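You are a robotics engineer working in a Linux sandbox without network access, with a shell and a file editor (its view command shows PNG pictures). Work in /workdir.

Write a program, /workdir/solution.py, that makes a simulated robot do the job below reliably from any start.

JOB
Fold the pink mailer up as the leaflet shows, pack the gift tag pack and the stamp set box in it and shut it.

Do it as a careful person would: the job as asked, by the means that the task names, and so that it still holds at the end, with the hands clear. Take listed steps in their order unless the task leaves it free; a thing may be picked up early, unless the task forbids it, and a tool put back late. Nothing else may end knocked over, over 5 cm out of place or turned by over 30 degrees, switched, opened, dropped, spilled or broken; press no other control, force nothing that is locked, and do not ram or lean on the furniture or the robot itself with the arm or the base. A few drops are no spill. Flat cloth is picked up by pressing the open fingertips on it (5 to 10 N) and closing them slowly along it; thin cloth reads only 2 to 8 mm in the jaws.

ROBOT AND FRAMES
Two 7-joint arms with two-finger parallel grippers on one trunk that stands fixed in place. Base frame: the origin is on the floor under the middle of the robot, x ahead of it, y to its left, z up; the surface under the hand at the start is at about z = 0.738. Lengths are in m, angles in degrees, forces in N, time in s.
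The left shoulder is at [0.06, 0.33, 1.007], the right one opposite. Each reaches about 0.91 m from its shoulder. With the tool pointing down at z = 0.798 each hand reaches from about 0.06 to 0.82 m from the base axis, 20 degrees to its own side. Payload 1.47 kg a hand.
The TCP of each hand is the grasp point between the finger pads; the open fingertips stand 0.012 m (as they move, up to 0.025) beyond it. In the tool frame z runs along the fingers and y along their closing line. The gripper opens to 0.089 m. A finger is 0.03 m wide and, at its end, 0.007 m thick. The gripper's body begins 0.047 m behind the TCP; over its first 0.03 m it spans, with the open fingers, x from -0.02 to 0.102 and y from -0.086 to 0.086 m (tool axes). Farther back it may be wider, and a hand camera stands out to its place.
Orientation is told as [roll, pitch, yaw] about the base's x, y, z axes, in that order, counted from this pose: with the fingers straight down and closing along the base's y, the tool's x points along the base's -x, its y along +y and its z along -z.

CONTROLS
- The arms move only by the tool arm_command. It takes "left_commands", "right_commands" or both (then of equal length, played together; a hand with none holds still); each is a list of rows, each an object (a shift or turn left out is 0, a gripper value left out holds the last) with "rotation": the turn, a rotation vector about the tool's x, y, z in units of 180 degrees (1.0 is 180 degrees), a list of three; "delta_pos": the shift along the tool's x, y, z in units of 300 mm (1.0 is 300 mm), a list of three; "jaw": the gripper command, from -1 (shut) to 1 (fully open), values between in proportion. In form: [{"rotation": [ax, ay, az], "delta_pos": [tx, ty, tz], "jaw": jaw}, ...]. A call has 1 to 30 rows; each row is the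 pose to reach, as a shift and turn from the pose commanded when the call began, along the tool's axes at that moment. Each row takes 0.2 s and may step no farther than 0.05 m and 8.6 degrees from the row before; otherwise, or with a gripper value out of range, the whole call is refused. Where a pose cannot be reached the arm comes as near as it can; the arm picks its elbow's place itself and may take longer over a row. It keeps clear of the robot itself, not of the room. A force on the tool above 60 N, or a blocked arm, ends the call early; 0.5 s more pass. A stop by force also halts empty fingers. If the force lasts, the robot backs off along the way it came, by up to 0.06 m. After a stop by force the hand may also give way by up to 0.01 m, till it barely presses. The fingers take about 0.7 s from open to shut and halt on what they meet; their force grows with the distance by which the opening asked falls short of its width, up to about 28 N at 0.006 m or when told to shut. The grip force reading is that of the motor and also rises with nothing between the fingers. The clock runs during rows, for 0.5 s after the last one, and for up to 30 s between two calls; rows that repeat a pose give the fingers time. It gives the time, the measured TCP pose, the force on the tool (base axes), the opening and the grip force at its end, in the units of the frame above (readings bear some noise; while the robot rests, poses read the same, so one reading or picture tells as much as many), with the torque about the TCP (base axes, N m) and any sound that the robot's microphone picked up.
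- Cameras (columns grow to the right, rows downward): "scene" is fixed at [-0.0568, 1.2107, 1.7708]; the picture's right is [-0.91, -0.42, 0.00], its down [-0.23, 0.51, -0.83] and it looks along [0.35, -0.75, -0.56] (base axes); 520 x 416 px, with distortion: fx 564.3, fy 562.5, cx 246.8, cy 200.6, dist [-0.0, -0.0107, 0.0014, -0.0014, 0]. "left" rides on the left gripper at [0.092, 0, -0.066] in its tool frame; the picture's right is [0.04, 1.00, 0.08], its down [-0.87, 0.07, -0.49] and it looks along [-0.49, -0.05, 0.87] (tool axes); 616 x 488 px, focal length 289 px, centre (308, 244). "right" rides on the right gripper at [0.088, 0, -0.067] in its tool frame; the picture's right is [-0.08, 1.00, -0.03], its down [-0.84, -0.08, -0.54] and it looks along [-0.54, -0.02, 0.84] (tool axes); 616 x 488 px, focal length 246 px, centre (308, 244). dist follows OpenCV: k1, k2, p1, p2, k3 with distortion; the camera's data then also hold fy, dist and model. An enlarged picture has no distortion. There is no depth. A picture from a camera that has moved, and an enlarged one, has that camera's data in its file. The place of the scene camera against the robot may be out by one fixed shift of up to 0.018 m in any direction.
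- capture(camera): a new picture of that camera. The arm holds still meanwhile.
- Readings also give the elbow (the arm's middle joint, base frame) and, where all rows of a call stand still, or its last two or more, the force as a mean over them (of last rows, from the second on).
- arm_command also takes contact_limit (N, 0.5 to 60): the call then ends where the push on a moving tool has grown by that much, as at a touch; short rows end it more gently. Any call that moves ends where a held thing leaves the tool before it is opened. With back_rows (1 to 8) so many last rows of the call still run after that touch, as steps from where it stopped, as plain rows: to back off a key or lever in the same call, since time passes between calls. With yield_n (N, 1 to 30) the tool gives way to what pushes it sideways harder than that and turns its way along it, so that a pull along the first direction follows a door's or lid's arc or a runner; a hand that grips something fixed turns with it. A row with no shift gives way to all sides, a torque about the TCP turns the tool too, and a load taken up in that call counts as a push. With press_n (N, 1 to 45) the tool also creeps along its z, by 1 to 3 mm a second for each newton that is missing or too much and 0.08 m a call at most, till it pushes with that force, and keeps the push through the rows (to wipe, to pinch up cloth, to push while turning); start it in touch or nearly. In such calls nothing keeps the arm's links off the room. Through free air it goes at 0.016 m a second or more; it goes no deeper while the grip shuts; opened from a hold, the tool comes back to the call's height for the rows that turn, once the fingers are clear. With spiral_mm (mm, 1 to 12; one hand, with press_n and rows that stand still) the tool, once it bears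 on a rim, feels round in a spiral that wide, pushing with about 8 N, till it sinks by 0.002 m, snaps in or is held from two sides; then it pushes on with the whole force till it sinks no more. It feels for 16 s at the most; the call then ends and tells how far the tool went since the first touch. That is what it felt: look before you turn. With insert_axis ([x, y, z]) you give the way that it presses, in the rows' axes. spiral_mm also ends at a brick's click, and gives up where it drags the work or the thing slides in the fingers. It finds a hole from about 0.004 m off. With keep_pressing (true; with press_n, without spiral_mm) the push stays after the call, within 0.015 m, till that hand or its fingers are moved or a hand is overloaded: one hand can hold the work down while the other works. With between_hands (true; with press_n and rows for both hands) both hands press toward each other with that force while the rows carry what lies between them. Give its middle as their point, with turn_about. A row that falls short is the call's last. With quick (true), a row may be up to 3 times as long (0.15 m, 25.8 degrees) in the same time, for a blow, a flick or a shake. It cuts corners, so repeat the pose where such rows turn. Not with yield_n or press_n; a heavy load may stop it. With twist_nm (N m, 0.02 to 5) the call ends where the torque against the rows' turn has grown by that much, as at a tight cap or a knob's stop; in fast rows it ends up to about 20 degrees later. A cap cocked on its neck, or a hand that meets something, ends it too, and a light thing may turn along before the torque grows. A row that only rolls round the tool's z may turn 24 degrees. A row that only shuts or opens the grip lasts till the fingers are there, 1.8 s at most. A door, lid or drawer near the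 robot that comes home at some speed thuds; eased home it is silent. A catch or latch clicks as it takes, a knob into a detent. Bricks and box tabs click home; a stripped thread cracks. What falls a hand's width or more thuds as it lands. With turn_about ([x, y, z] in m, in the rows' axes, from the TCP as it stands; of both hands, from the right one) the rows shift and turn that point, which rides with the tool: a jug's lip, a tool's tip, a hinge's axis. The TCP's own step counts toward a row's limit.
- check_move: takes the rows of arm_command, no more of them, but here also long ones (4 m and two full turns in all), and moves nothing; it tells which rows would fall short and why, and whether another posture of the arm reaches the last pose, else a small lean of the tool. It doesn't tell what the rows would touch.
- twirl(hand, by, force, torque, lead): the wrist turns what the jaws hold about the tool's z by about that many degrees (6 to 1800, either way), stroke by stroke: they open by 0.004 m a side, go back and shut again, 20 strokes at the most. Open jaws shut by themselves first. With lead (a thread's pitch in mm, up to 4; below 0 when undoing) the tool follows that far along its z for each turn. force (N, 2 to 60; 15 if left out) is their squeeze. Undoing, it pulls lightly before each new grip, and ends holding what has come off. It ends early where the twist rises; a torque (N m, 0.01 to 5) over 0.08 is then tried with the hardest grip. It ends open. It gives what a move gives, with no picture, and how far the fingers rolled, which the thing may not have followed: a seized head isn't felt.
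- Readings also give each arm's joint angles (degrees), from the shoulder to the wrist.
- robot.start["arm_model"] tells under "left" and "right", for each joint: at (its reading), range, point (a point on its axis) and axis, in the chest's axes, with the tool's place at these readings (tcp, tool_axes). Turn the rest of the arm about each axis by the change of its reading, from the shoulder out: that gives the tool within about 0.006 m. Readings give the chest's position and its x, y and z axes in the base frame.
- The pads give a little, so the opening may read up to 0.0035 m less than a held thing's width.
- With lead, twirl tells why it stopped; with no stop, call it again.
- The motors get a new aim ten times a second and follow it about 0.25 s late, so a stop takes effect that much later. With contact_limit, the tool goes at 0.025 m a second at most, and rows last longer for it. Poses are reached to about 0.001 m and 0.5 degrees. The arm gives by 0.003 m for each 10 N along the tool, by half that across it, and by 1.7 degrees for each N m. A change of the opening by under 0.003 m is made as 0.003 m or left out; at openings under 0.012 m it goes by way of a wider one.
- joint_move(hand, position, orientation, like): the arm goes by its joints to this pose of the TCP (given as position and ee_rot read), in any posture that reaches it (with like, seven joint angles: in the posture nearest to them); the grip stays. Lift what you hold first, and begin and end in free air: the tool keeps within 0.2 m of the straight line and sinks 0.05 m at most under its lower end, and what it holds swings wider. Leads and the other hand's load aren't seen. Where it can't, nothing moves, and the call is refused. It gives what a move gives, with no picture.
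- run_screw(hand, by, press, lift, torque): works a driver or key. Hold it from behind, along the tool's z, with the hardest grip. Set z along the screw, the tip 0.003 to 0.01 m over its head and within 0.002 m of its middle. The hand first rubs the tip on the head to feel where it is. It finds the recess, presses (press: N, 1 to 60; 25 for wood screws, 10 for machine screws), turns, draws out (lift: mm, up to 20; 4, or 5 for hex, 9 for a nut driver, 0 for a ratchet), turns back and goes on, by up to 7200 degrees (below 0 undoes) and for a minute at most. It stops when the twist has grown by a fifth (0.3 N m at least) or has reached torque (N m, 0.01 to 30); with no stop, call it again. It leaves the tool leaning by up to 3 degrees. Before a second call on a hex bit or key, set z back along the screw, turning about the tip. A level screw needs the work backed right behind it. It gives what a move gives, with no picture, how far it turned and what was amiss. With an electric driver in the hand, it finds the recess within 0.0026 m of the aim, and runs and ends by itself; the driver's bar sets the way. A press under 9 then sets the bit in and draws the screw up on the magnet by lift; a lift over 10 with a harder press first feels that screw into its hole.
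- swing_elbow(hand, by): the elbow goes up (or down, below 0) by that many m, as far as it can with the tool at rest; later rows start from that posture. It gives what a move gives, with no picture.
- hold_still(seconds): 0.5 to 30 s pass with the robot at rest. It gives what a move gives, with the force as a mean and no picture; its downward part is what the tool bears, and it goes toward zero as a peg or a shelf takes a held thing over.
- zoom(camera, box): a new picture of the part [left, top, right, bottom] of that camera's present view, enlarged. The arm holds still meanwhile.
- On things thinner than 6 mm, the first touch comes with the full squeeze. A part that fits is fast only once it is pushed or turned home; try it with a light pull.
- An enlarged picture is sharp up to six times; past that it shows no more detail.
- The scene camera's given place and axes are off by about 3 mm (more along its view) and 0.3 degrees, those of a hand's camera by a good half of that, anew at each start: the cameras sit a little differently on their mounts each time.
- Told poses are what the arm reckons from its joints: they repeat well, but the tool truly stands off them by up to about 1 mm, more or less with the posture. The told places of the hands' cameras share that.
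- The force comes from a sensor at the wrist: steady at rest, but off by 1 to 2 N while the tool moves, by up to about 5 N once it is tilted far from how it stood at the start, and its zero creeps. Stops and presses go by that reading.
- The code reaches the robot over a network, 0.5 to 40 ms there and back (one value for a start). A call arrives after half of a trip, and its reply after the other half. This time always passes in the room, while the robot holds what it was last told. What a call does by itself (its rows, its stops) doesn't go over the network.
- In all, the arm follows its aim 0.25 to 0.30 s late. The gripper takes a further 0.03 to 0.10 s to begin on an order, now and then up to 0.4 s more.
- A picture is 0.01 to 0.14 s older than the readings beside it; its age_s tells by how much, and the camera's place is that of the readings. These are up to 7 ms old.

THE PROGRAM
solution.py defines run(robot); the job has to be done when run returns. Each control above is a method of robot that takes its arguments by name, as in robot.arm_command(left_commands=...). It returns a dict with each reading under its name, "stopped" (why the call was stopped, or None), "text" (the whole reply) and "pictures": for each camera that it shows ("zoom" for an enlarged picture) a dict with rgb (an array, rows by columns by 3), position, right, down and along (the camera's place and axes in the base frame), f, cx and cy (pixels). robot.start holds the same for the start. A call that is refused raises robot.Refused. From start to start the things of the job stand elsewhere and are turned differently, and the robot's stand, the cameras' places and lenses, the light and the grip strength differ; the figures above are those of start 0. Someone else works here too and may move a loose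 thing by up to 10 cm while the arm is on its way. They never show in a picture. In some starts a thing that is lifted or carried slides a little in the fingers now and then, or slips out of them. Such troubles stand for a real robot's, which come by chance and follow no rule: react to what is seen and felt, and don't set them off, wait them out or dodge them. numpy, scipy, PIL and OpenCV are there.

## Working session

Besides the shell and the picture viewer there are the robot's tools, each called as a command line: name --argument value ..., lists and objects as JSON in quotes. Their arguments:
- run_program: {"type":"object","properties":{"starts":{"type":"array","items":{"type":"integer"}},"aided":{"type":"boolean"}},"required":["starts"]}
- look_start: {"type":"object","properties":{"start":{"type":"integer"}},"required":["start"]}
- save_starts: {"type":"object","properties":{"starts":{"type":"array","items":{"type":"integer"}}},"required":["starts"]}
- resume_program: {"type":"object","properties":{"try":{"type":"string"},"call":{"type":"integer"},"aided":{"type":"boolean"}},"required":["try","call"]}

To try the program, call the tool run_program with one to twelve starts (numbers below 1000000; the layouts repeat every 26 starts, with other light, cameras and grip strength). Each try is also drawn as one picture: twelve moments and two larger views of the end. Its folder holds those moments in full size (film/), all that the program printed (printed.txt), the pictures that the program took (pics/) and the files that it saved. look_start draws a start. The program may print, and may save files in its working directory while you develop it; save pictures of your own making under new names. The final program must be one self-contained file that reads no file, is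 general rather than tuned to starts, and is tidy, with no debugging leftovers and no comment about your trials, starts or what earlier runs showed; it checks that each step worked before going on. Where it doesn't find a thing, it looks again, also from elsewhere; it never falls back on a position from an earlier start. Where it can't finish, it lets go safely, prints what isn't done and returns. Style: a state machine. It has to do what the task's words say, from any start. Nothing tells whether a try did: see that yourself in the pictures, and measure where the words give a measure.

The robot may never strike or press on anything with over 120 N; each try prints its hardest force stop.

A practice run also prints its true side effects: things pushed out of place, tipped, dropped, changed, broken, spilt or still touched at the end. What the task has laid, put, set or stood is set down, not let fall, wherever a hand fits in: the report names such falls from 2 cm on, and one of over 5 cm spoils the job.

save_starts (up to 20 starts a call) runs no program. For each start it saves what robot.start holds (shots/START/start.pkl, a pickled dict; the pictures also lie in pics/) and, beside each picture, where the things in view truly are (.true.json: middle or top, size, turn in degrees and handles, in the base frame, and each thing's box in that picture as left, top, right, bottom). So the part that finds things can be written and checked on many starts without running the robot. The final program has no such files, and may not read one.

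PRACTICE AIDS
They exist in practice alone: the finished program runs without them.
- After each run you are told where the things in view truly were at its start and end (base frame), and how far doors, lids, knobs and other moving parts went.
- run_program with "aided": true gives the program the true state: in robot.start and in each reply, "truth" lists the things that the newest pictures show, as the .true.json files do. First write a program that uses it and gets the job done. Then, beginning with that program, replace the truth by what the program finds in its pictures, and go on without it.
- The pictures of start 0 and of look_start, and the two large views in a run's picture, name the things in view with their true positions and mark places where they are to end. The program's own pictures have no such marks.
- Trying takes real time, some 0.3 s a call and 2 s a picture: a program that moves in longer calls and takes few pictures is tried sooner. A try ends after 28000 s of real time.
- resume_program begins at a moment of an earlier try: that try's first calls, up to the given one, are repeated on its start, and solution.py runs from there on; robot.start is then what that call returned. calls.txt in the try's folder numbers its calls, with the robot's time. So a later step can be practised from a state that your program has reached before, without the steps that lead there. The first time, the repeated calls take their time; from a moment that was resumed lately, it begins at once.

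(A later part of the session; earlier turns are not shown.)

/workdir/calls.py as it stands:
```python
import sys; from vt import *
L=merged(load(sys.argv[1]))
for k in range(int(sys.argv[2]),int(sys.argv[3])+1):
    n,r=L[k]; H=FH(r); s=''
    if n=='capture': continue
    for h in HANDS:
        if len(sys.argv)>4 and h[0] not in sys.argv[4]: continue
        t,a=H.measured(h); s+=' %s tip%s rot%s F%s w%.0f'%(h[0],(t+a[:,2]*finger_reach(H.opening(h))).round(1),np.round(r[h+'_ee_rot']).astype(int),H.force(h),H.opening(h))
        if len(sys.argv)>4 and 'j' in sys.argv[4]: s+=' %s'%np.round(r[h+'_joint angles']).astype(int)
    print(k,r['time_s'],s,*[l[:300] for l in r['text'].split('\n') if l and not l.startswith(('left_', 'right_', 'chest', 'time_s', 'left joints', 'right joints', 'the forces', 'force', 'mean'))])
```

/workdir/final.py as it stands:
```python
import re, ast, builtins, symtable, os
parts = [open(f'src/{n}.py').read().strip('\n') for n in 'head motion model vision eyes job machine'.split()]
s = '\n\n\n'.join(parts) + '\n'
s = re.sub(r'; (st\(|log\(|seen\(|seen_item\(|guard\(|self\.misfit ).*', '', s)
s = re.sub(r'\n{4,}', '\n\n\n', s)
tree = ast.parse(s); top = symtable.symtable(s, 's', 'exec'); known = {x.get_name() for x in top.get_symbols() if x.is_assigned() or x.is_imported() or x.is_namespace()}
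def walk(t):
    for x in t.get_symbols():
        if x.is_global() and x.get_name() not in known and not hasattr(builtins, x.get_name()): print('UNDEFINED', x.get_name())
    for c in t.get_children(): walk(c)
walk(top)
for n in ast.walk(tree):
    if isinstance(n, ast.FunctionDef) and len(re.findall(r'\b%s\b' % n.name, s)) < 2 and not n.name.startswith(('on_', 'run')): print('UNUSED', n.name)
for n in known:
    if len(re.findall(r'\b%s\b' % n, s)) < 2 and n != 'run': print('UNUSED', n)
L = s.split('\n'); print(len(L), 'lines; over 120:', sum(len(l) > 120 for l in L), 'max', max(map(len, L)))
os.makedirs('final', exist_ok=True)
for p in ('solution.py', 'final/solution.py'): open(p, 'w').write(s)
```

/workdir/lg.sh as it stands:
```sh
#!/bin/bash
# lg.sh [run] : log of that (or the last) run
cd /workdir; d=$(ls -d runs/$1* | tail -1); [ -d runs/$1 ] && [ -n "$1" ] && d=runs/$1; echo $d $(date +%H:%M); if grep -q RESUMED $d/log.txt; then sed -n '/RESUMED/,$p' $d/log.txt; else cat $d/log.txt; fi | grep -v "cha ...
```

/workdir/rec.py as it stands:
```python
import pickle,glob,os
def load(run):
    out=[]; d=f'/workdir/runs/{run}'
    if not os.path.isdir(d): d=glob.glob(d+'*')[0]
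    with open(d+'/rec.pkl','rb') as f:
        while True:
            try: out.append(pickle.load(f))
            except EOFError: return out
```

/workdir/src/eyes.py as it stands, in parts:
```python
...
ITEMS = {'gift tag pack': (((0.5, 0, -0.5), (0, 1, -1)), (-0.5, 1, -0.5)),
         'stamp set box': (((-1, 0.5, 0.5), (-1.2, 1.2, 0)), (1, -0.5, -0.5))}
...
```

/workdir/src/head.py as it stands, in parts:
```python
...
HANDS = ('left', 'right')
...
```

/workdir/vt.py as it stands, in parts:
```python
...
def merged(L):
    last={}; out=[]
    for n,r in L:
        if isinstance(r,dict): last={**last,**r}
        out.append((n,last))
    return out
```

resume_program --try "058_start35" --call 200 --aided true

```text
start 35: the program ran to its end; ended at 407 s after 85 calls; force stops 0; side effects: swap box front is still touched; picture: runs/059_start35/film.png
truly, at the start (base frame, m): pink mailer middle [0.491, 0.041, 0.749], turned -118.0 degrees; gift tag pack middle [0.519, 0.318, 0.756], turned -125.0 degrees; pink mailer inside top [0.495, 0.039, 0.75], turned -118.0 degrees; stamp set box middle [0.607, -0.276, 0.755], turned -50.0 degrees; pink mailer right inner wall middle [0.403, -0.123, 0.749], turned to 0.0 degrees (shut 90.0, open 0.0); pink mailer left front ear middle [0.47, 0.176, 0.749], turned to -0.0 degrees (shut 90.0, open 0.0); pink mailer right wall top middle [0.419, -0.094, 0.749], turned to 0.0 degrees (shut 90.0, open 0.0); pink mailer right back ear middle [0.513, -0.094, 0.749], turned to 0.0 degrees (shut 90.0, open 0.0); pink mailer front wall middle [0.417, 0.081, 0.749], turned to 0.0 degrees (shut 90.0, open 0.0); pink mailer right outer wall middle [0.435, -0.064, 0.749], turned to -0.0 degrees (shut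 90.0, open 0.0); pink mailer right lid wing middle [0.592, -0.126, 0.749], turned to 0.0 degrees (shut 90.0, open 0.0); pink mailer left outer wall middle [0.548, 0.146, 0.749], turned to -0.0 degrees (shut 90.0, open 0.0); pink mailer left wall top middle [0.564, 0.176, 0.749], turned to 0.0 degrees (shut 90.0, open 0.0); pink mailer left inner wall middle [0.579, 0.205, 0.749], turned to 0.0 degrees (shut 90.0, open 0.0); pink mailer right front ear middle [0.367, -0.015, 0.749], turned to -0.0 degrees (shut 90.0, open 0.0); pink mailer back wall middle [0.566, 0.001, 0.749], turned to -0.0 degrees (shut 90.0, open 0.0)
truly, at the end (base frame, m): pink mailer middle [0.509, 0.017, 0.749], turned 96.0 degrees; gift tag pack middle [0.499, 0.05, 0.759], turned 95.0 degrees; pink mailer inside top [0.505, 0.016, 0.751], turned 96.0 degrees; stamp set box middle [0.501, -0.019, 0.759], turned -84.0 degrees; pink mailer front wall middle [0.562, 0.022, 0.78], turned to 91.3 degrees (shut 90.0, open 0.0); pink mailer left front ear middle [0.548, -0.065, 0.778], turned to 89.5 degrees (shut 90.0, open 0.0); pink mailer left inner wall middle [0.518, -0.064, 0.781], turned to 93.6 degrees (shut 90.0, open 0.0); pink mailer left wall top middle [0.518, -0.068, 0.811], turned to 85.7 degrees (shut 90.0, open 0.0); pink mailer left outer wall middle [0.519, -0.072, 0.78], turned to 89.6 degrees (shut 90.0, open 0.0); pink mailer left back ear middle [0.488, -0.071, 0.778], turned to 89.5 degrees (shut 90.0, open 0.0); pink mailer back wall middle [0.455, 0.01, 0.78], turned to 89.8 degrees (shut 90.0, open 0.0); pink mailer lid middle [0.454, 0.01, 0.862], turned to 0.3 degrees (shut 90.0, open 0.0); pink mailer right inner wall middle [0.5, 0.097, 0.781], turned to 95.2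 degrees (shut 90.0, open 0.0); pink mailer right wall top middle [0.499, 0.101, 0.811], turned to 84.1 degrees (shut 90.0, open 0.0); pink mailer left lid wing middle [0.466, -0.088, 0.863], turned to 1.2 degrees (shut 90.0, open 0.0); pink mailer right outer wall middle [0.499, 0.104, 0.78], turned to 89.6 degrees (shut 90.0, open 0.0)
truly, parts that move: pink mailer right inner wall turns from 90 (shut) to 0 (open) degrees: 0 at the start, 0 to 95.2 on the way, 95.2 at the end; pink mailer left front ear turns from 90 (shut) to 0 (open) degrees: -0 at the start, -0 to 89.5 on the way, 89.5 at the end; pink mailer right wall top turns from 90 (shut) to 0 (open) degrees: 0 at the start, 0 to 84.1 on the way, 84.1 at the end; pink mailer right back ear turns from 90 (shut) to 0 (open) degrees: 0 at the start, 0 to 89.5 on the way, 89.5 at the end; pink mailer front wall turns from 90 (shut) to 0 (open) degrees: 0 at the start, 0 to 91.3 on the way, 91.3 at the end; pink mailer right outer wall turns from 90 (shut) to 0 (open) degrees: -0 at the start, -0 to 89.6 on the way, 89.6 at the end; pink mailer right lid wing turns from 90 (shut) to 0 (open) degrees: 0 at the start, 0 to 1.3 on the way, 1.3 at the end; pink mailer left outer wall turns from 90 (shut) to 0 (open) degrees: -0 at the start, -0 to 89.6 on the way, 89.6 at the end
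While packing the items: dropped
While letting go and looking again: the right hand fell short of its place
```

```bash
cd /workdir && ./lg.sh | cut -c1-150
```

```text
runs/059_start35 12:00
=== RESUMED
200
#200 301s TROUBLE on_pack><lambda>>pack><lambda>>take>st>_hook: dropped M(501 12 749) 7 lbe=90 lfe=90 liw=95 llw=1 low=90 lwt=84 lid=0 rbe=90 rlw=1 ro
#201 311s TROUBLE on_recover><lambda>>watch><lambda>>from_the_sides><lambda>>travel><lambda>>move: the right hand fell short of its place M(501 11 749
  #204 see ERR(-2 3 1) 0
  #206 gift  None
  #209 see ERR(-2 3 1) 0
  #215 see ERR(-2 3 1) 0
#216 323s gripped 2.9 M(504 13 749) 7
#217 327s held M(519 -123 751) 7 t2
  #221 gift  [-290.   14.   0.] err[-1.  0.  1.] -1 t180
#224 334s gripped 10 L:w48.4 M(519 -123 751) 7 t2
#226 337s down -1 L:w48.4 M(519 -123 751) 7 t2
  #230 see ERR(-1 2 -1) -1
#231 344s held M(502 16 751) 7 t2
#233 346s left M(505 17 749) 6
  #239 gift  [-267.   12.   0.] err[0.  1.  1.] 0 t180
#242 355s gripped 11 L:w48.0 R:F(0 0 0)e(-1 -2 0) M(505 17 749) 6
#244 359s above L:w48.0 M(505 17 749) 6
  #245 gift  None
slid 0.0
#248 364s down 3 L:w48.0 M(506 16 749) 6
  #251 gift  [-33.  -4.   3.] err[1. 2. 1.] 0 t180
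  #253 untwist l -31>-2
  #255 see ERR(-2 2 1) 0
  #257 stamp None
  #266 stamp [263.  17.  0.] err[-1. -1.  2.] -1
#269 386s gripped 13 R:w45.6 M(506 16 749) 6
#271 392s above R:F(0 0 0)e(-1 -2 1) R:w45.6 M(506 16 749) 6
  #272 stamp [ 33. -14.  77.] err[-1. -4. 0.] 0 t7
slid 0.0
#275 397s down 4 R:w45.6 M(507 17 749) 6
  #278 stamp [34. -7.  3.] err[-2.  2.  2.] 0
  #284 see ERR(-1 3 1) 0
#285 407s gripped 3.2 R:F(-1 1 3)e(0 0 1) M(509 17 749) 6 t1 fw=91
EXC RuntimeError('end') ['run:1477', 'run:1405', '<lambda>:1426', 'on_flaps:1374', '<lambda>:1426', 'fold_tuck:1202', '<lambda>:1426', 'hold:1023', '<
ARM l u411 z446 j3 123 j4 160 j5 91 j7 136
ARM r u340 z447 j3 24 j4 145 j5 69 j7 124
real time 120
```

```bash
cd /workdir && sed -n '190,204p' runs/059_start35/calls.txt | cut -c1-150; python3 calls.py 059_start35 198 202 r
```

```text
190 288.9 s capture
191 289.9 s arm_command
192 291.2 s arm_command
193 292.8 s arm_command
194 295.6 s arm_command
195 296.8 s arm_command
196 298.1 s arm_command
197 298.2 s capture
198 300.3 s arm_command
199 300.3 s capture
200 300.4 s capture
201 310.7 s arm_command
202 312.1 s arm_command
203 312.1 s capture
204 312.1 s capture
198 301.2  r tip[ 499.8 -201.1 1108.6] rot[  0  17 180] F[0.2 0.  0.5] w0
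201 310.7  r tip[ 555.6 -288.3  978.2] rot[  0 -33  97] F[0.2 0.2 0.5] w0
202 312.1  r tip[ 534.3 -134.3  978.6] rot[  0 -33  97] F[0.4 0.2 0.5] w0
```

```bash
cd /workdir; cat > /tmp/mv.py <<'E'
import sys,glob; sys.path.insert(0,'/workdir')
from vt import *
for d in sorted(glob.glob('runs/04[237]*')+glob.glob('runs/05[14]*')+glob.glob('runs/03[467]*')):
    L=merged(load(d[5:])); last={}; out=[]
    for k,(n,r) in enumerate(L):
        for t in r.get('truth',[]):
            if t['name'] in ITEMS or t['name']=='pink mailer':
                c=np.array(t['centre'])*1000; dist=min(np.linalg.norm(np.array(r[h+'_position'])*1000-c) for h in HANDS)
                low=min(r[h+'_position'][2]*1000-c[2] for h in HANDS)
                if t['name'] in last and np.linalg.norm(c-last[t['name']][0])>12 and (dist>60 if t['name'] in ITEMS else low>110): out.append((last[t['name']][1],k,t['name'][:4],int(np.linalg.norm(c-last[t['name']][0])),int(dist)))
                last[t['name']]=c,k
    print(d[5:],out)
E
python3 /tmp/mv.py | grep -v "\[\]"
```

```text
034_start1 [(10, 11, 'gift', 20, 136)]
034_start10 [(28, 29, 'stam', 13, 116), (64, 65, 'stam', 20, 304)]
037_start10 [(223, 224, 'gift', 89, 73), (223, 224, 'stam', 89, 108), (249, 250, 'gift', 168, 104), (249, 250, 'stam', 168, 76), (259, 260, 'gift', 79, 103), (259, 260, 'stam', 79, 76), (273, 274, 'gift', 13, 89), (273, 274, 'stam', 13, 89), (275, 276, 'gift', 15, 113), (275, 276, 'stam', 15, 112), (279, 280, 'gift', 27, 153), (279, 280, 'stam', 26, 153), (282, 283, 'pink', 128, 161), (282, 283, 'gift', 140, 154), (282, 283, 'stam', 124, 154)]
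042_start6 [(207, 208, 'gift', 80, 106), (207, 208, 'stam', 81, 73), (232, 233, 'gift', 158, 76), (232, 233, 'stam', 159, 105), (241, 242, 'gift', 80, 76), (241, 242, 'stam', 80, 106)]
043_start1 [(232, 233, 'gift', 80, 73), (232, 233, 'stam', 80, 109), (257, 258, 'gift', 158, 104), (257, 258, 'stam', 159, 79), (266, 267, 'gift', 80, 104), (266, 267, 'stam', 80, 80)]
043_start2 [(205, 206, 'stam', 79, 128)]
047_start8 [(224, 225, 'gift', 139, 106), (224, 225, 'stam', 140, 77), (251, 252, 'gift', 281, 74), (251, 252, 'stam', 280, 108), (261, 262, 'gift', 140, 76), (261, 262, 'stam', 140, 108)]
051_start11 [(220, 221, 'gift', 138, 107), (220, 221, 'stam', 138, 77), (247, 248, 'gift', 278, 74), (247, 248, 'stam', 278, 108), (257, 258, 'gift', 140, 74), (257, 258, 'stam', 140, 108)]
051_start12 [(173, 174, 'gift', 211, 116), (246, 247, 'gift', 150, 73), (246, 247, 'stam', 149, 107)]
054_start26 [(286, 287, 'gift', 139, 99), (286, 287, 'stam', 140, 78), (311, 312, 'gift', 279, 67), (311, 312, 'stam', 279, 109), (320, 321, 'gift', 140, 68), (320, 321, 'stam', 140, 109)]
054_start27 [(250, 251, 'gift', 140, 71), (250, 251, 'stam', 139, 110), (275, 276, 'gift', 278, 103), (275, 276, 'stam', 278, 77), (284, 285, 'gift', 141, 103), (284, 285, 'stam', 140, 78)]
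054_start28 [(260, 261, 'gift', 139, 74), (260, 261, 'stam', 139, 105), (287, 288, 'gift', 279, 104), (287, 288, 'stam', 279, 73), (296, 297, 'gift', 140, 105), (296, 297, 'stam', 140, 74)]
054_start29 [(219, 220, 'gift', 141, 99), (219, 220, 'stam', 139, 68), (244, 245, 'gift', 283, 68), (244, 245, 'stam', 283, 98), (253, 254, 'gift', 141, 69), (253, 254, 'stam', 140, 98)]
054_start35 [(214, 215, 'gift', 140, 102), (214, 215, 'stam', 140, 74), (239, 240, 'gift', 279, 70), (239, 240, 'stam', 278, 107), (248, 249, 'gift', 140, 70), (248, 249, 'stam', 140, 108)]
```

```bash
cd /workdir && python3 final.py && wc -l solution.py
```

```text
UNDEFINED z
UNDEFINED jaw
UNDEFINED near
1360 lines; over 120: 13 max 131
1359 solution.py
```

```bash
cd /workdir && sed -n 1,480p solution.py
```

```text
"""Fold the pink mailer, pack the gift tag pack and the stamp set box in it, and shut it.

Lengths are in mm and angles in degrees, except at the robot's interface.  The mailer's frame lies under
the middle of its floor: v points from the lid to the front wall, u to the right of that, z up.
"""
import collections
import contextlib
import enum
import itertools
import math
import re

import cv2
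import numpy as np
from scipy.optimize import least_squares
from scipy.spatial.transform import Rotation

HANDS = ('left', 'right')
OTHER = {'left': 'right', 'right': 'left'}
SIDE = {'left': -1, 'right': 1}
X, Y, Z = np.eye(3)


def sin(angle):
    return np.sin(np.radians(angle))


def cos(angle):
    return np.cos(np.radians(angle))


def wrap(angle, period=360):
    return (angle + period / 2) % period - period / 2


def bearing(vector):
    return math.degrees(math.atan2(vector[1], vector[0]))


def rotation(vector):
    """Matrix of a rotation vector given in degrees."""
    return cv2.Rodrigues(np.radians(np.asarray(vector, float)))[0]


def rotation_vector(matrix):
    return np.degrees(Rotation.from_matrix(matrix).as_rotvec())


class Trouble(Exception):
    """A step did not work out."""


# ---------------------------------------------------------------- moving the hands

DOWN = np.diag([-1.0, 1.0, -1.0])
FULL_JAW = 88.8
GIVE = 0.25                     # mm that the arm yields for each newton


def finger_reach(jaw):
    """How far the fingertips stand beyond the TCP at this opening."""
    return np.interp(jaw, [0, 15, 30, 45, 60, 75, FULL_JAW], [24, 24.7, 24.5, 23.2, 20.8, 17, 12])


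class Pose:
    """A hand's pose, told by a point at its fingertips.

    yaw counts on past a half turn, so that blends stay in the wrist's range; lean is a level rotation vector.
    spot names the point: (x, y, finger) is that far from the tip of finger 1 or -1, or from midway for 0.
    """

    def __init__(self, point, yaw, lean=(0, 0), jaw=0.0, spot=(0, 0, 0)):
        self.values = np.r_[point, yaw, lean, jaw, spot].astype(float)
        self.point, self.yaw, self.lean, self.jaw, self.spot = self.values[:3], yaw, self.values[4:6], jaw, spot
        self.axes = rotation([*lean, 0]) @ rotation(Z * yaw) @ DOWN
        self.tcp = self.point - self.axes @ [spot[0], spot[1] + spot[2] * jaw / 2, finger_reach(jaw)]

    @classmethod
    def of_axes(cls, point, axes, near_yaw, jaw, spot=(0, 0, 0)):
        turn = axes @ DOWN
        hinge = np.cross(Z, turn[:, 2])
        lean = hinge / max(np.linalg.norm(hinge), 1e-9) * math.degrees(math.atan2(np.linalg.norm(hinge), turn[2, 2]))
        yaw = bearing((rotation(-lean) @ turn)[:, 0])
        return cls(point, near_yaw + wrap(yaw - near_yaw), lean[:2], jaw, spot)

    def blend(self, other, share):
        values = self.values + (other.values - self.values) * share
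        return Pose(values[:3], values[3], values[4:6], values[6], values[7:])

    def but(self, shift=0, jaw=None):
        return Pose(self.point + shift, self.yaw, self.lean, self.jaw if jaw is None else jaw, self.spot)

    def swung(self, pivot, turn):
        """This pose turned about a point by a rotation vector."""
        turn = rotation(turn)
        return Pose.of_axes(pivot + turn @ (self.point - pivot), turn @ self.axes, self.yaw, self.jaw, self.spot)


class Frame:
    """A level frame on the table; heading is the bearing of its v axis."""

    def __init__(self, origin, heading):
        self.origin, self.heading = np.array(origin, float), heading
        self.axes = rotation(Z * (heading - 90))

    def to_base(self, point):
        return self.origin + np.asarray(point) @ self.axes.T

    def from_base(self, point):
        return (np.asarray(point) - self.origin) @ self.axes

    def turned(self, angle):
        return Frame(self.origin, wrap(self.heading + angle))

    def moved(self, origin, turn):
        return Frame(origin, self.heading + turn)

    def pose(self, hand, u, v, z, spin, out=0, near=0, jaw=0, spot=(0, 0, 0)):
        """A pose that mirrors with the hand: u counts toward that hand's side.

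        The camera sticks out toward the robot at spin 0, toward the other hand at 90 and away from the robot
        at 180.  The hand leans to its own side by out and toward the robot by near.
        """
        side = SIDE[hand]
        yaw = self.heading - side * spin
        lean = rotation(self.axes[:, 0] * near) @ rotation(self.axes[:, 1] * side * out)
        return Pose.of_axes(self.to_base([side * u, v, z]), lean @ rotation(Z * yaw) @ DOWN, yaw, jaw,
                            (spot[0], -side * spot[1], -side * spot[2]))


class Hands:
    """Turns paths of poses into rows for arm_command.  load tells where a hand took up what it carries."""

    def __init__(self, robot):
        self.robot, self.reply, self.heard = robot, robot.start, ''
        self.pose, self.aim, self.load = {}, {}, {}
        for hand in HANDS:
            spin = 360 if self.reply[f'{hand}_joint angles'][6] > 0 else 0
            self.take_measured(hand, -SIDE[hand] * spin, self.opening(hand))

    def measured(self, hand):
        axes = Rotation.from_euler('xyz', self.reply[f'{hand}_ee_rot'], degrees=True).as_matrix() @ DOWN
        return np.array(self.reply[f'{hand}_position']) * 1000, axes

    def force(self, hand):
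        return np.array(self.reply[f'{hand}_wrist_force'])

    def opening(self, hand):
        return self.reply[f'{hand}_grip_width'] * 1000

    def take_measured(self, hand, near_yaw, jaw):
        tcp, axes = self.measured(hand)
        self.pose[hand] = Pose.of_axes(tcp + axes[:, 2] * finger_reach(jaw), axes, near_yaw, jaw)
        self.aim[hand] = tcp - GIVE * self.force(hand), axes

    def wait(self, seconds):
        self.reply = self.robot.hold_still(seconds=seconds)
        self.heard += self.reply['text']

    def raise_elbow(self, hand):
        """Untwists the upper arm, which keeps the elbow clear of the walls and of what stands on the table."""
        with contextlib.suppress(self.robot.Refused):
            _, tilt, twist, *_ = self.reply[f'{hand}_joint angles']
            if abs(twist) > 20 and abs(tilt * sin(twist)) > 5:
                self.reply = self.robot.swing_elbow(hand=hand, by=0.3)
                self.take_measured(hand, self.pose[hand].yaw, self.pose[hand].jaw)
            pan, tilt, twist, *others = self.reply[f'{hand}_joint angles']
            if abs(twist) > 25:
                self.reply = self.robot.joint_move(hand=hand, position=self.reply[f'{hand}_position'],
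                                                   orientation=self.reply[f'{hand}_ee_rot'],
                                                   like=[pan + twist, float(tilt * cos(twist)), 0, *others])
                self.take_measured(hand, self.pose[hand].yaw, self.pose[hand].jaw)

    def steps(self, paths, stride, swing):
        """Cuts the paths, which are played together, into steps of at most stride mm and swing degrees."""
        steps, last = [], {hand: self.pose[hand] for hand in paths}
        for index in range(max(map(len, paths.values()))):
            goal = {hand: path[min(index, len(path) - 1)] for hand, path in paths.items()}
            count = 1
            for hand in paths:
                fine = [last[hand].blend(goal[hand], share) for share in np.linspace(0, 1, 9)]
                for a, b in zip(fine, fine[1:]):
                    need = max(np.linalg.norm(b.tcp - a.tcp) / stride, abs(b.jaw - a.jaw) / 20,
                               np.linalg.norm(rotation_vector(a.axes.T @ b.axes)) / swing)
                    count = max(count, math.ceil(8 * need - 0.01))
            steps += [{hand: last[hand].blend(goal[hand], (i + 1) / count) for hand in paths} for i in range(count)]
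            last = goal
        return steps

    def row(self, hand, pose):
        tcp, axes = self.aim[hand]
        return {'delta_pos': ((pose.tcp - tcp) @ axes / 300).tolist(),
                'rotation': (rotation_vector(axes.T @ pose.axes) / 180).tolist(),
                'jaw': float(np.clip(2 * pose.jaw / FULL_JAW - 1, -1, 1))}

    def move(self, paths, stride=30, swing=8, holding=False, **options):
        """Plays {hand: poses}.  Returns False where the touch asked for with contact_limit ended it."""
        steps = self.steps(paths, stride, swing)
        while steps:
            batch = steps[:30]
            rows = {f'{hand}_commands': [self.row(hand, step[hand]) for step in batch] for hand in paths}
            self.reply = self.robot.arm_command(**rows, **options)
            self.heard += self.reply['text']
            stopped = self.reply['stopped'] or ''
            row = re.search(r'row (\d+)', stopped)
            done = int(row.group(1)) if row else len(batch)
            for hand, goal in batch[done - 1].items():
                tcp, axes = self.measured(hand)
                if stopped or 'press_n' in options:
                    self.take_measured(hand, goal.yaw, goal.jaw)
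                elif np.linalg.norm(tcp - goal.tcp) > 8 + 2 * GIVE * np.linalg.norm(self.force(hand)):
                    self.take_measured(hand, goal.yaw, goal.jaw)
                    raise Trouble(f'the {hand} hand fell short of its place')
                else:
                    self.pose[hand], self.aim[hand] = goal, (goal.tcp, goal.axes)
                    off = max(np.linalg.norm(tcp - goal.tcp), 2 * np.linalg.norm(rotation_vector(axes.T @ goal.axes)))
                    if off > 1 and np.linalg.norm(self.force(hand)) < 4:
                        self.aim[hand] = tcp, axes
            if 'as much as was asked' in stopped:
                return False
            if stopped and (holding or 'left the tool' not in stopped):
                raise Trouble(stopped)
            if stopped:
                steps = self.steps({hand: [step[hand] for step in steps[done - 1:]] for hand in paths}, stride, swing)
            else:
                steps = steps[done:]
        return True

    def travel(self, paths):
        """A fast move through free air."""
        self.move(paths, stride=80, swing=22, quick=True)

    def press(self, hand, pose, force):
        """Sets the fingertips down at this pose and leaves them pressing."""
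        self.move({hand: [pose.but(Z * 2)]})
        self.move({hand: [pose] * 3}, press_n=force, keep_pressing=True)

    def lift(self, *hands):
        """Takes pressing hands off the work."""
        self.nudge({hand: self.pose[hand].but(Z * 22) for hand in hands})

    def nudge(self, goals):
        """A short move of hands that may be under load.  How far the arms had yielded shows only afterwards."""
        self.reply = self.robot.arm_command(**{f'{hand}_commands': [self.row(hand, goal)] * 3 for hand, goal in goals.items()})
        for hand, goal in goals.items():
            self.take_measured(hand, goal.yaw, goal.jaw)

    def draw_back(self, hand, height):
        """Opens the fingers a little, backs the hand off along them and raises it to this height."""
        self.take_measured(hand, self.pose[hand].yaw, self.opening(hand))
        for step in range(12):
            pose = self.pose[hand]
            if pose.point[2] > height - 10:
                break
            self.nudge({hand: pose.but(jaw=min(pose.jaw + 15, FULL_JAW)) if step == 0
                        else pose.but(-pose.axes[:, 2] * 30 if step < 5 else Z * 30)})


# ---------------------------------------------------------------- the mailer's shape

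BOARD = 3.0
HUB = np.array([0, -45.6, 0])   # middle of the circle round the flat blank
SWEEP = 233                     # radius of that circle
CORE = 88                       # radius of the part round the hub on which a fingertip finds room

# Straight stretches of the flat blank's rim that a fingertip can push on, each with its outward normal.
RIMS = [(np.array([side * u, v, 0]), normal * [side, 1, 0]) for u, v, normal in (
    (182, 49.5, Y), (182, -49.5, -Y), (71.5, -236, X), (133.8, 82, X), (127.4, -178, X)) for side in (-1, 1)]


def lay_out_panels():
    """Each panel's parent and outline on the flat blank; an outline begins and ends on its crease."""
    def across(*half):
        return [*half, *[(-u, v) for u, v in half[::-1]]]

    def along(*half):
        return [*half, *[(u, -v) for u, v in half[::-1]]]

    ear = [(84.9, 56.5), (129.5, 56.5), (133.8, 61), (133.8, 96.4), (109.4, 110.5), (84.9, 112)]
    wing = [(77, 116.6), (88, 118.6), (100, 126.6), (113, 140.7), (127.4, 161), (127.4, 194), (77, 211.6)]
    panels = {'floor': (None, across((88.3, 54), (88.3, -54))),
              'front wall': ('floor', across((84.9, 54), (84.9, 114.4), (11, 114.4), (7, 105))),
              'back wall': ('floor', across((84.9, -54), (84.9, -114.8))),
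              'lid': ('back wall', across((77, -114.8), (77, -219.4))),
              'tuck flap': ('lid', across((71.5, -219.4), (71.5, -252), (65, -267), (50, -273)))}
    for hand, side in SIDE.items():
        for name, parent, outline, way in (
                ('front ear', 'front wall', ear, 1), ('back ear', 'back wall', ear, -1), ('lid wing', 'lid', wing, -1),
                ('outer wall', 'floor', along((88.3, 54.7), (149.4, 54.7)), 1),
                ('wall top', f'{hand} outer wall', along((149.4, 51), (156.1, 51)), 1),
                ('inner wall', f'{hand} wall top', along((156.1, 50.5), (213.5, 47.5)), 1)):
            panels[f'{hand} {name}'] = parent, [(side * u, way * v) for u, v in outline]
    return {name: (parent, np.array([(u, v, BOARD / 2) for u, v in outline])) for name, (parent, outline) in panels.items()}


def cut_edges(outline):
    """Tells for the edge that leads to each corner whether it is cut rather than creased."""
    creases = np.array([(other[0] + other[-1]) / 2 for parent, other in PANELS.values() if parent])
    return [np.linalg.norm(creases - middle, axis=1).min() > 3.2 for middle in (outline + np.roll(outline, 1, 0)) / 2]


PANELS = lay_out_panels()
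CUT = {name: cut_edges(outline) for name, (_, outline) in PANELS.items()}


def folded(frame, angles):
    """Each panel's outline and normal in the base frame, with its creases folded up by these angles."""
    placed, shape = {None: (frame.axes, frame.origin)}, {}
    for name, (parent, outline) in PANELS.items():
        axes, origin = placed[parent]
        if angles.get(name):
            crease = outline[0] - outline[-1]
            crease *= np.sign(np.cross(crease, outline[2] - outline[0])[2]) / np.linalg.norm(crease)
            fold = rotation(crease * angles[name])
            axes, origin = axes @ fold, origin + axes @ (outline[0] - fold @ outline[0])
        placed[name] = axes, origin
        shape[name] = origin + outline @ axes.T, axes[:, 2]
    return shape


# ---------------------------------------------------------------- seeing

NOMINAL_TABLE = 740.0
MAGENTA = (0.5, -1, 0.5)
FOOT = 5.5                      # height over its crease from which a standing wall shows
CAMERA_SPREAD = (1.5, 1.5, 2.5, 0.17, 0.17, 0.17, 0.5)    # its shift, its turn and the pixels by which pink bleeds


def grid(*ranges):
    return np.stack(np.meshgrid(*ranges, indexing='ij'), -1)


def gripper_blocks(jaw, loaded):
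    """Blocks round the load, fingers, links, body, wrist and camera of a hand, each as points in the tool's frame."""
    half = jaw / 2
    blocks = [((-55, 55), (-half - 3, half + 3), (10, 38))] * loaded + [
              ((-18, 18), (half - 2, half + 16), (-25, 27)), ((-18, 18), (2 - half, -half - 16), (-25, 27)),
              ((-18, 18), (-62 - half / 2, 62 + half / 2), (-60, -15)), ((-38, 38), (-54, 54), (-150, -45)),
              ((-60, 60), (-60, 60), (-330, -150)), ((25, 115), (-25, 25), (-125, -60))]
    return [grid(*[np.linspace(*span, 5) for span in block]).reshape(-1, 3) for block in blocks]


def tint(rgb, weights):
    return rgb @ np.float32(weights) / np.maximum(rgb.mean(-1), 0.28)


class Camera:
    """What has been learnt about a hand's camera: its colour cast and the error of its told place."""

    def __init__(self, hand):
        self.hand, self.neutral, self.error, self.rise = hand, None, np.zeros(len(CAMERA_SPREAD)), 0


class View:
    """One picture of a hand's camera."""

    def __init__(self, picture, camera, hands):
        self.camera, self.focal, self.centre = camera, picture['f'], np.array([picture['cx'], picture['cy']]) - 0.5
        self.told = (np.array(picture['position']) * 1000 + Z * camera.rise,
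                     np.array([picture[axis] for axis in ('right', 'down', 'along')]))
        self.correct(camera.error)
        self.free, self.sizes = np.ones(picture['rgb'].shape[:2], bool), {}
        for hand in HANDS:
            tcp, axes = hands.measured(hand)
            for block in gripper_blocks(hands.opening(hand), hand in hands.load)[:-2 if hand == camera.hand else None]:
                self.hide(tcp + block @ axes.T)
        self.rgb = picture['rgb'].astype(np.float32) + 8
        if camera.neutral is None:
            upper = cv2.blur(self.rgb, (5, 5))[:len(self.rgb) // 2].reshape(-1, 3)
            magenta = tint(upper, MAGENTA)
            camera.neutral = np.median(upper[magenta < np.percentile(magenta, 20) + 0.06], 0)
        self.rgb /= camera.neutral
        magenta = tint(self.rgb, MAGENTA)
        coloured = magenta[self.free & (magenta > 0.11)]
        level = np.median(coloured) if len(coloured) > 500 else 0.2
        self.pink = np.clip((magenta / level - 0.5) / 0.6 + 0.5, 0, 1).astype(np.float32)

    def correct(self, error):
        origin, axes = self.told
        self.origin, self.axes, self.bleed = origin + error[:3] @ axes, rotation(error[3:6]) @ axes, error[6]

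    def hide(self, points):
        """Leaves the part of the picture that these points span out of all comparisons."""
        points = points[(points - self.origin) @ self.axes[2] > 5]
        if len(points):
            hull = cv2.convexHull(self.project(points).astype(np.int32))
            self.free, self.sizes = cv2.fillConvexPoly(np.uint8(self.free), hull, 0) > 0, {}

    def project(self, points):
        local = (points - self.origin) @ self.axes.T
        return self.centre + self.focal * local[..., :2] / np.maximum(local[..., 2:], 5)

    def meet(self, pixels, height):
        """Where the rays of these pixels meet a level plane."""
        rays = np.c_[(pixels - self.centre) / self.focal, np.ones(len(pixels))] @ self.axes
        return self.origin + rays * (height - self.origin[2]) / np.minimum(rays[:, 2:], -0.05)

    def shrunk(self, scale):
        if scale not in self.sizes:
            self.sizes[scale] = shrunk(self.pink, scale), shrunk(np.float32(self.free), scale) > 0.97
        return self.sizes[scale]

    def sample(self, image, points):
        """The image's values at a grid of points; NaN where they are out of sight."""
        image = image.astype(np.float32)
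        image[~self.free] = np.nan
        return cv2.remap(image, self.project(points).astype(np.float32), None, cv2.INTER_LINEAR,
                         borderValue=(np.nan,) * 3)


def frame_of(state):
    return Frame([state['x'], state['y'], state['z']], state['heading'])


def drawn(view, shape, scale):
    """How pink the view, shrunk by scale, would be with the mailer in this shape.  Cut edges are not pink."""
    def pixels(points):
        return np.round(((view.project(points) + 0.5) * 2 * scale - 0.5) * 16).astype(np.int32)
    canvas = np.zeros([2 * round(size * scale) for size in view.free.shape], np.uint8)
    for name in sorted(shape, key=lambda name: -np.linalg.norm(shape[name][0].mean(0) - view.origin)):
        outline, normal = shape[name]
        facing = np.sign(normal @ (view.origin - outline[0]))
        near = outline + normal * facing * BOARD / 2
        face, back = pixels(np.array([near, 2 * outline - near]))
        for i, cut in enumerate(CUT[name]):
            cv2.fillConvexPoly(canvas, np.array([face[i - 1], face[i], back[i], back[i - 1]]), 0 if cut else 255, shift=4)
        cv2.fillPoly(canvas, [face], 255, shift=4)
        if facing < 0 and PANELS[name][0] == 'floor':
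            cv2.fillConvexPoly(canvas, pixels(np.r_[near[[0, -1]] - Z * BOARD, near[[-1, 0]] + Z * FOOT]), 0, shift=4)
    pink = shrunk(canvas, 0.5) / 255
    return pink + 1.6 * (view.bleed * scale - 0.25) * pink * (1 - pink)


def shrunk(image, scale):
    size = [round(size * scale) for size in image.shape[::-1]]
    return cv2.GaussianBlur(cv2.resize(image, size, interpolation=cv2.INTER_AREA).astype(np.float32), (5, 5), 1)


def fit(views, state, spreads, scales=(0.125, 0.25, 0.5, 1)):
    """Adjusts the values named in spreads, each trusted to about that much, till the mailer covers what is pink.

    A name (camera, index) stands for a part of that camera's error.
    """
    names, spread = list(spreads), np.array(list(spreads.values()), float)
    first = np.array([name[0].error[name[1]] if isinstance(name, tuple) else state[name] for name in names], float)

    def pictures(values, scale):
        trial = {**state, **dict(zip(names, values))}
        shape = folded(frame_of(trial), trial)
        for view in views:
            view.correct(np.array([trial.get((view.camera, i), error) for i, error in enumerate(view.camera.error)]))
        return np.concatenate([drawn(view, shape, scale).ravel() for view in views])

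    values = first.copy()
    for scale in scales:
        seen, free = (np.concatenate([view.shrunk(scale)[i].ravel() for view in views]) for i in (0, 1))
        steps = np.diag(np.minimum(spread, 0.7 / scale))
        for _ in range(6):
            now = pictures(values, scale)
            band = np.flatnonzero(free & (now > 0.03) & (now < 0.97))
            slopes = np.array([(pictures(values + step, scale)[band] - pictures(values - step, scale)[band])
                               / (2 * step.max()) for step in steps])
            misfit = seen[band] - now[band]
            weighted = slopes / (1 + (misfit * scale / 0.3) ** 2) * 2
            change = np.linalg.solve(weighted @ slopes.T + np.diag(spread ** -2),
                                     weighted @ misfit + (first - values) / spread ** 2)
            values += change
            if np.all(np.abs(change) < 0.4 * steps.max(0)):
                break
    pictures(values, scales[0])
    return {**state, **dict(zip(names, values))}


def compared(views, state, scale):
    """For each view how pink it should be, how pink it is and where it is not hidden."""
    shape = folded(frame_of(state), state)
    return [(drawn(view, shape, scale), *view.shrunk(scale)) for view in views]


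def mismatch(views, state):
```

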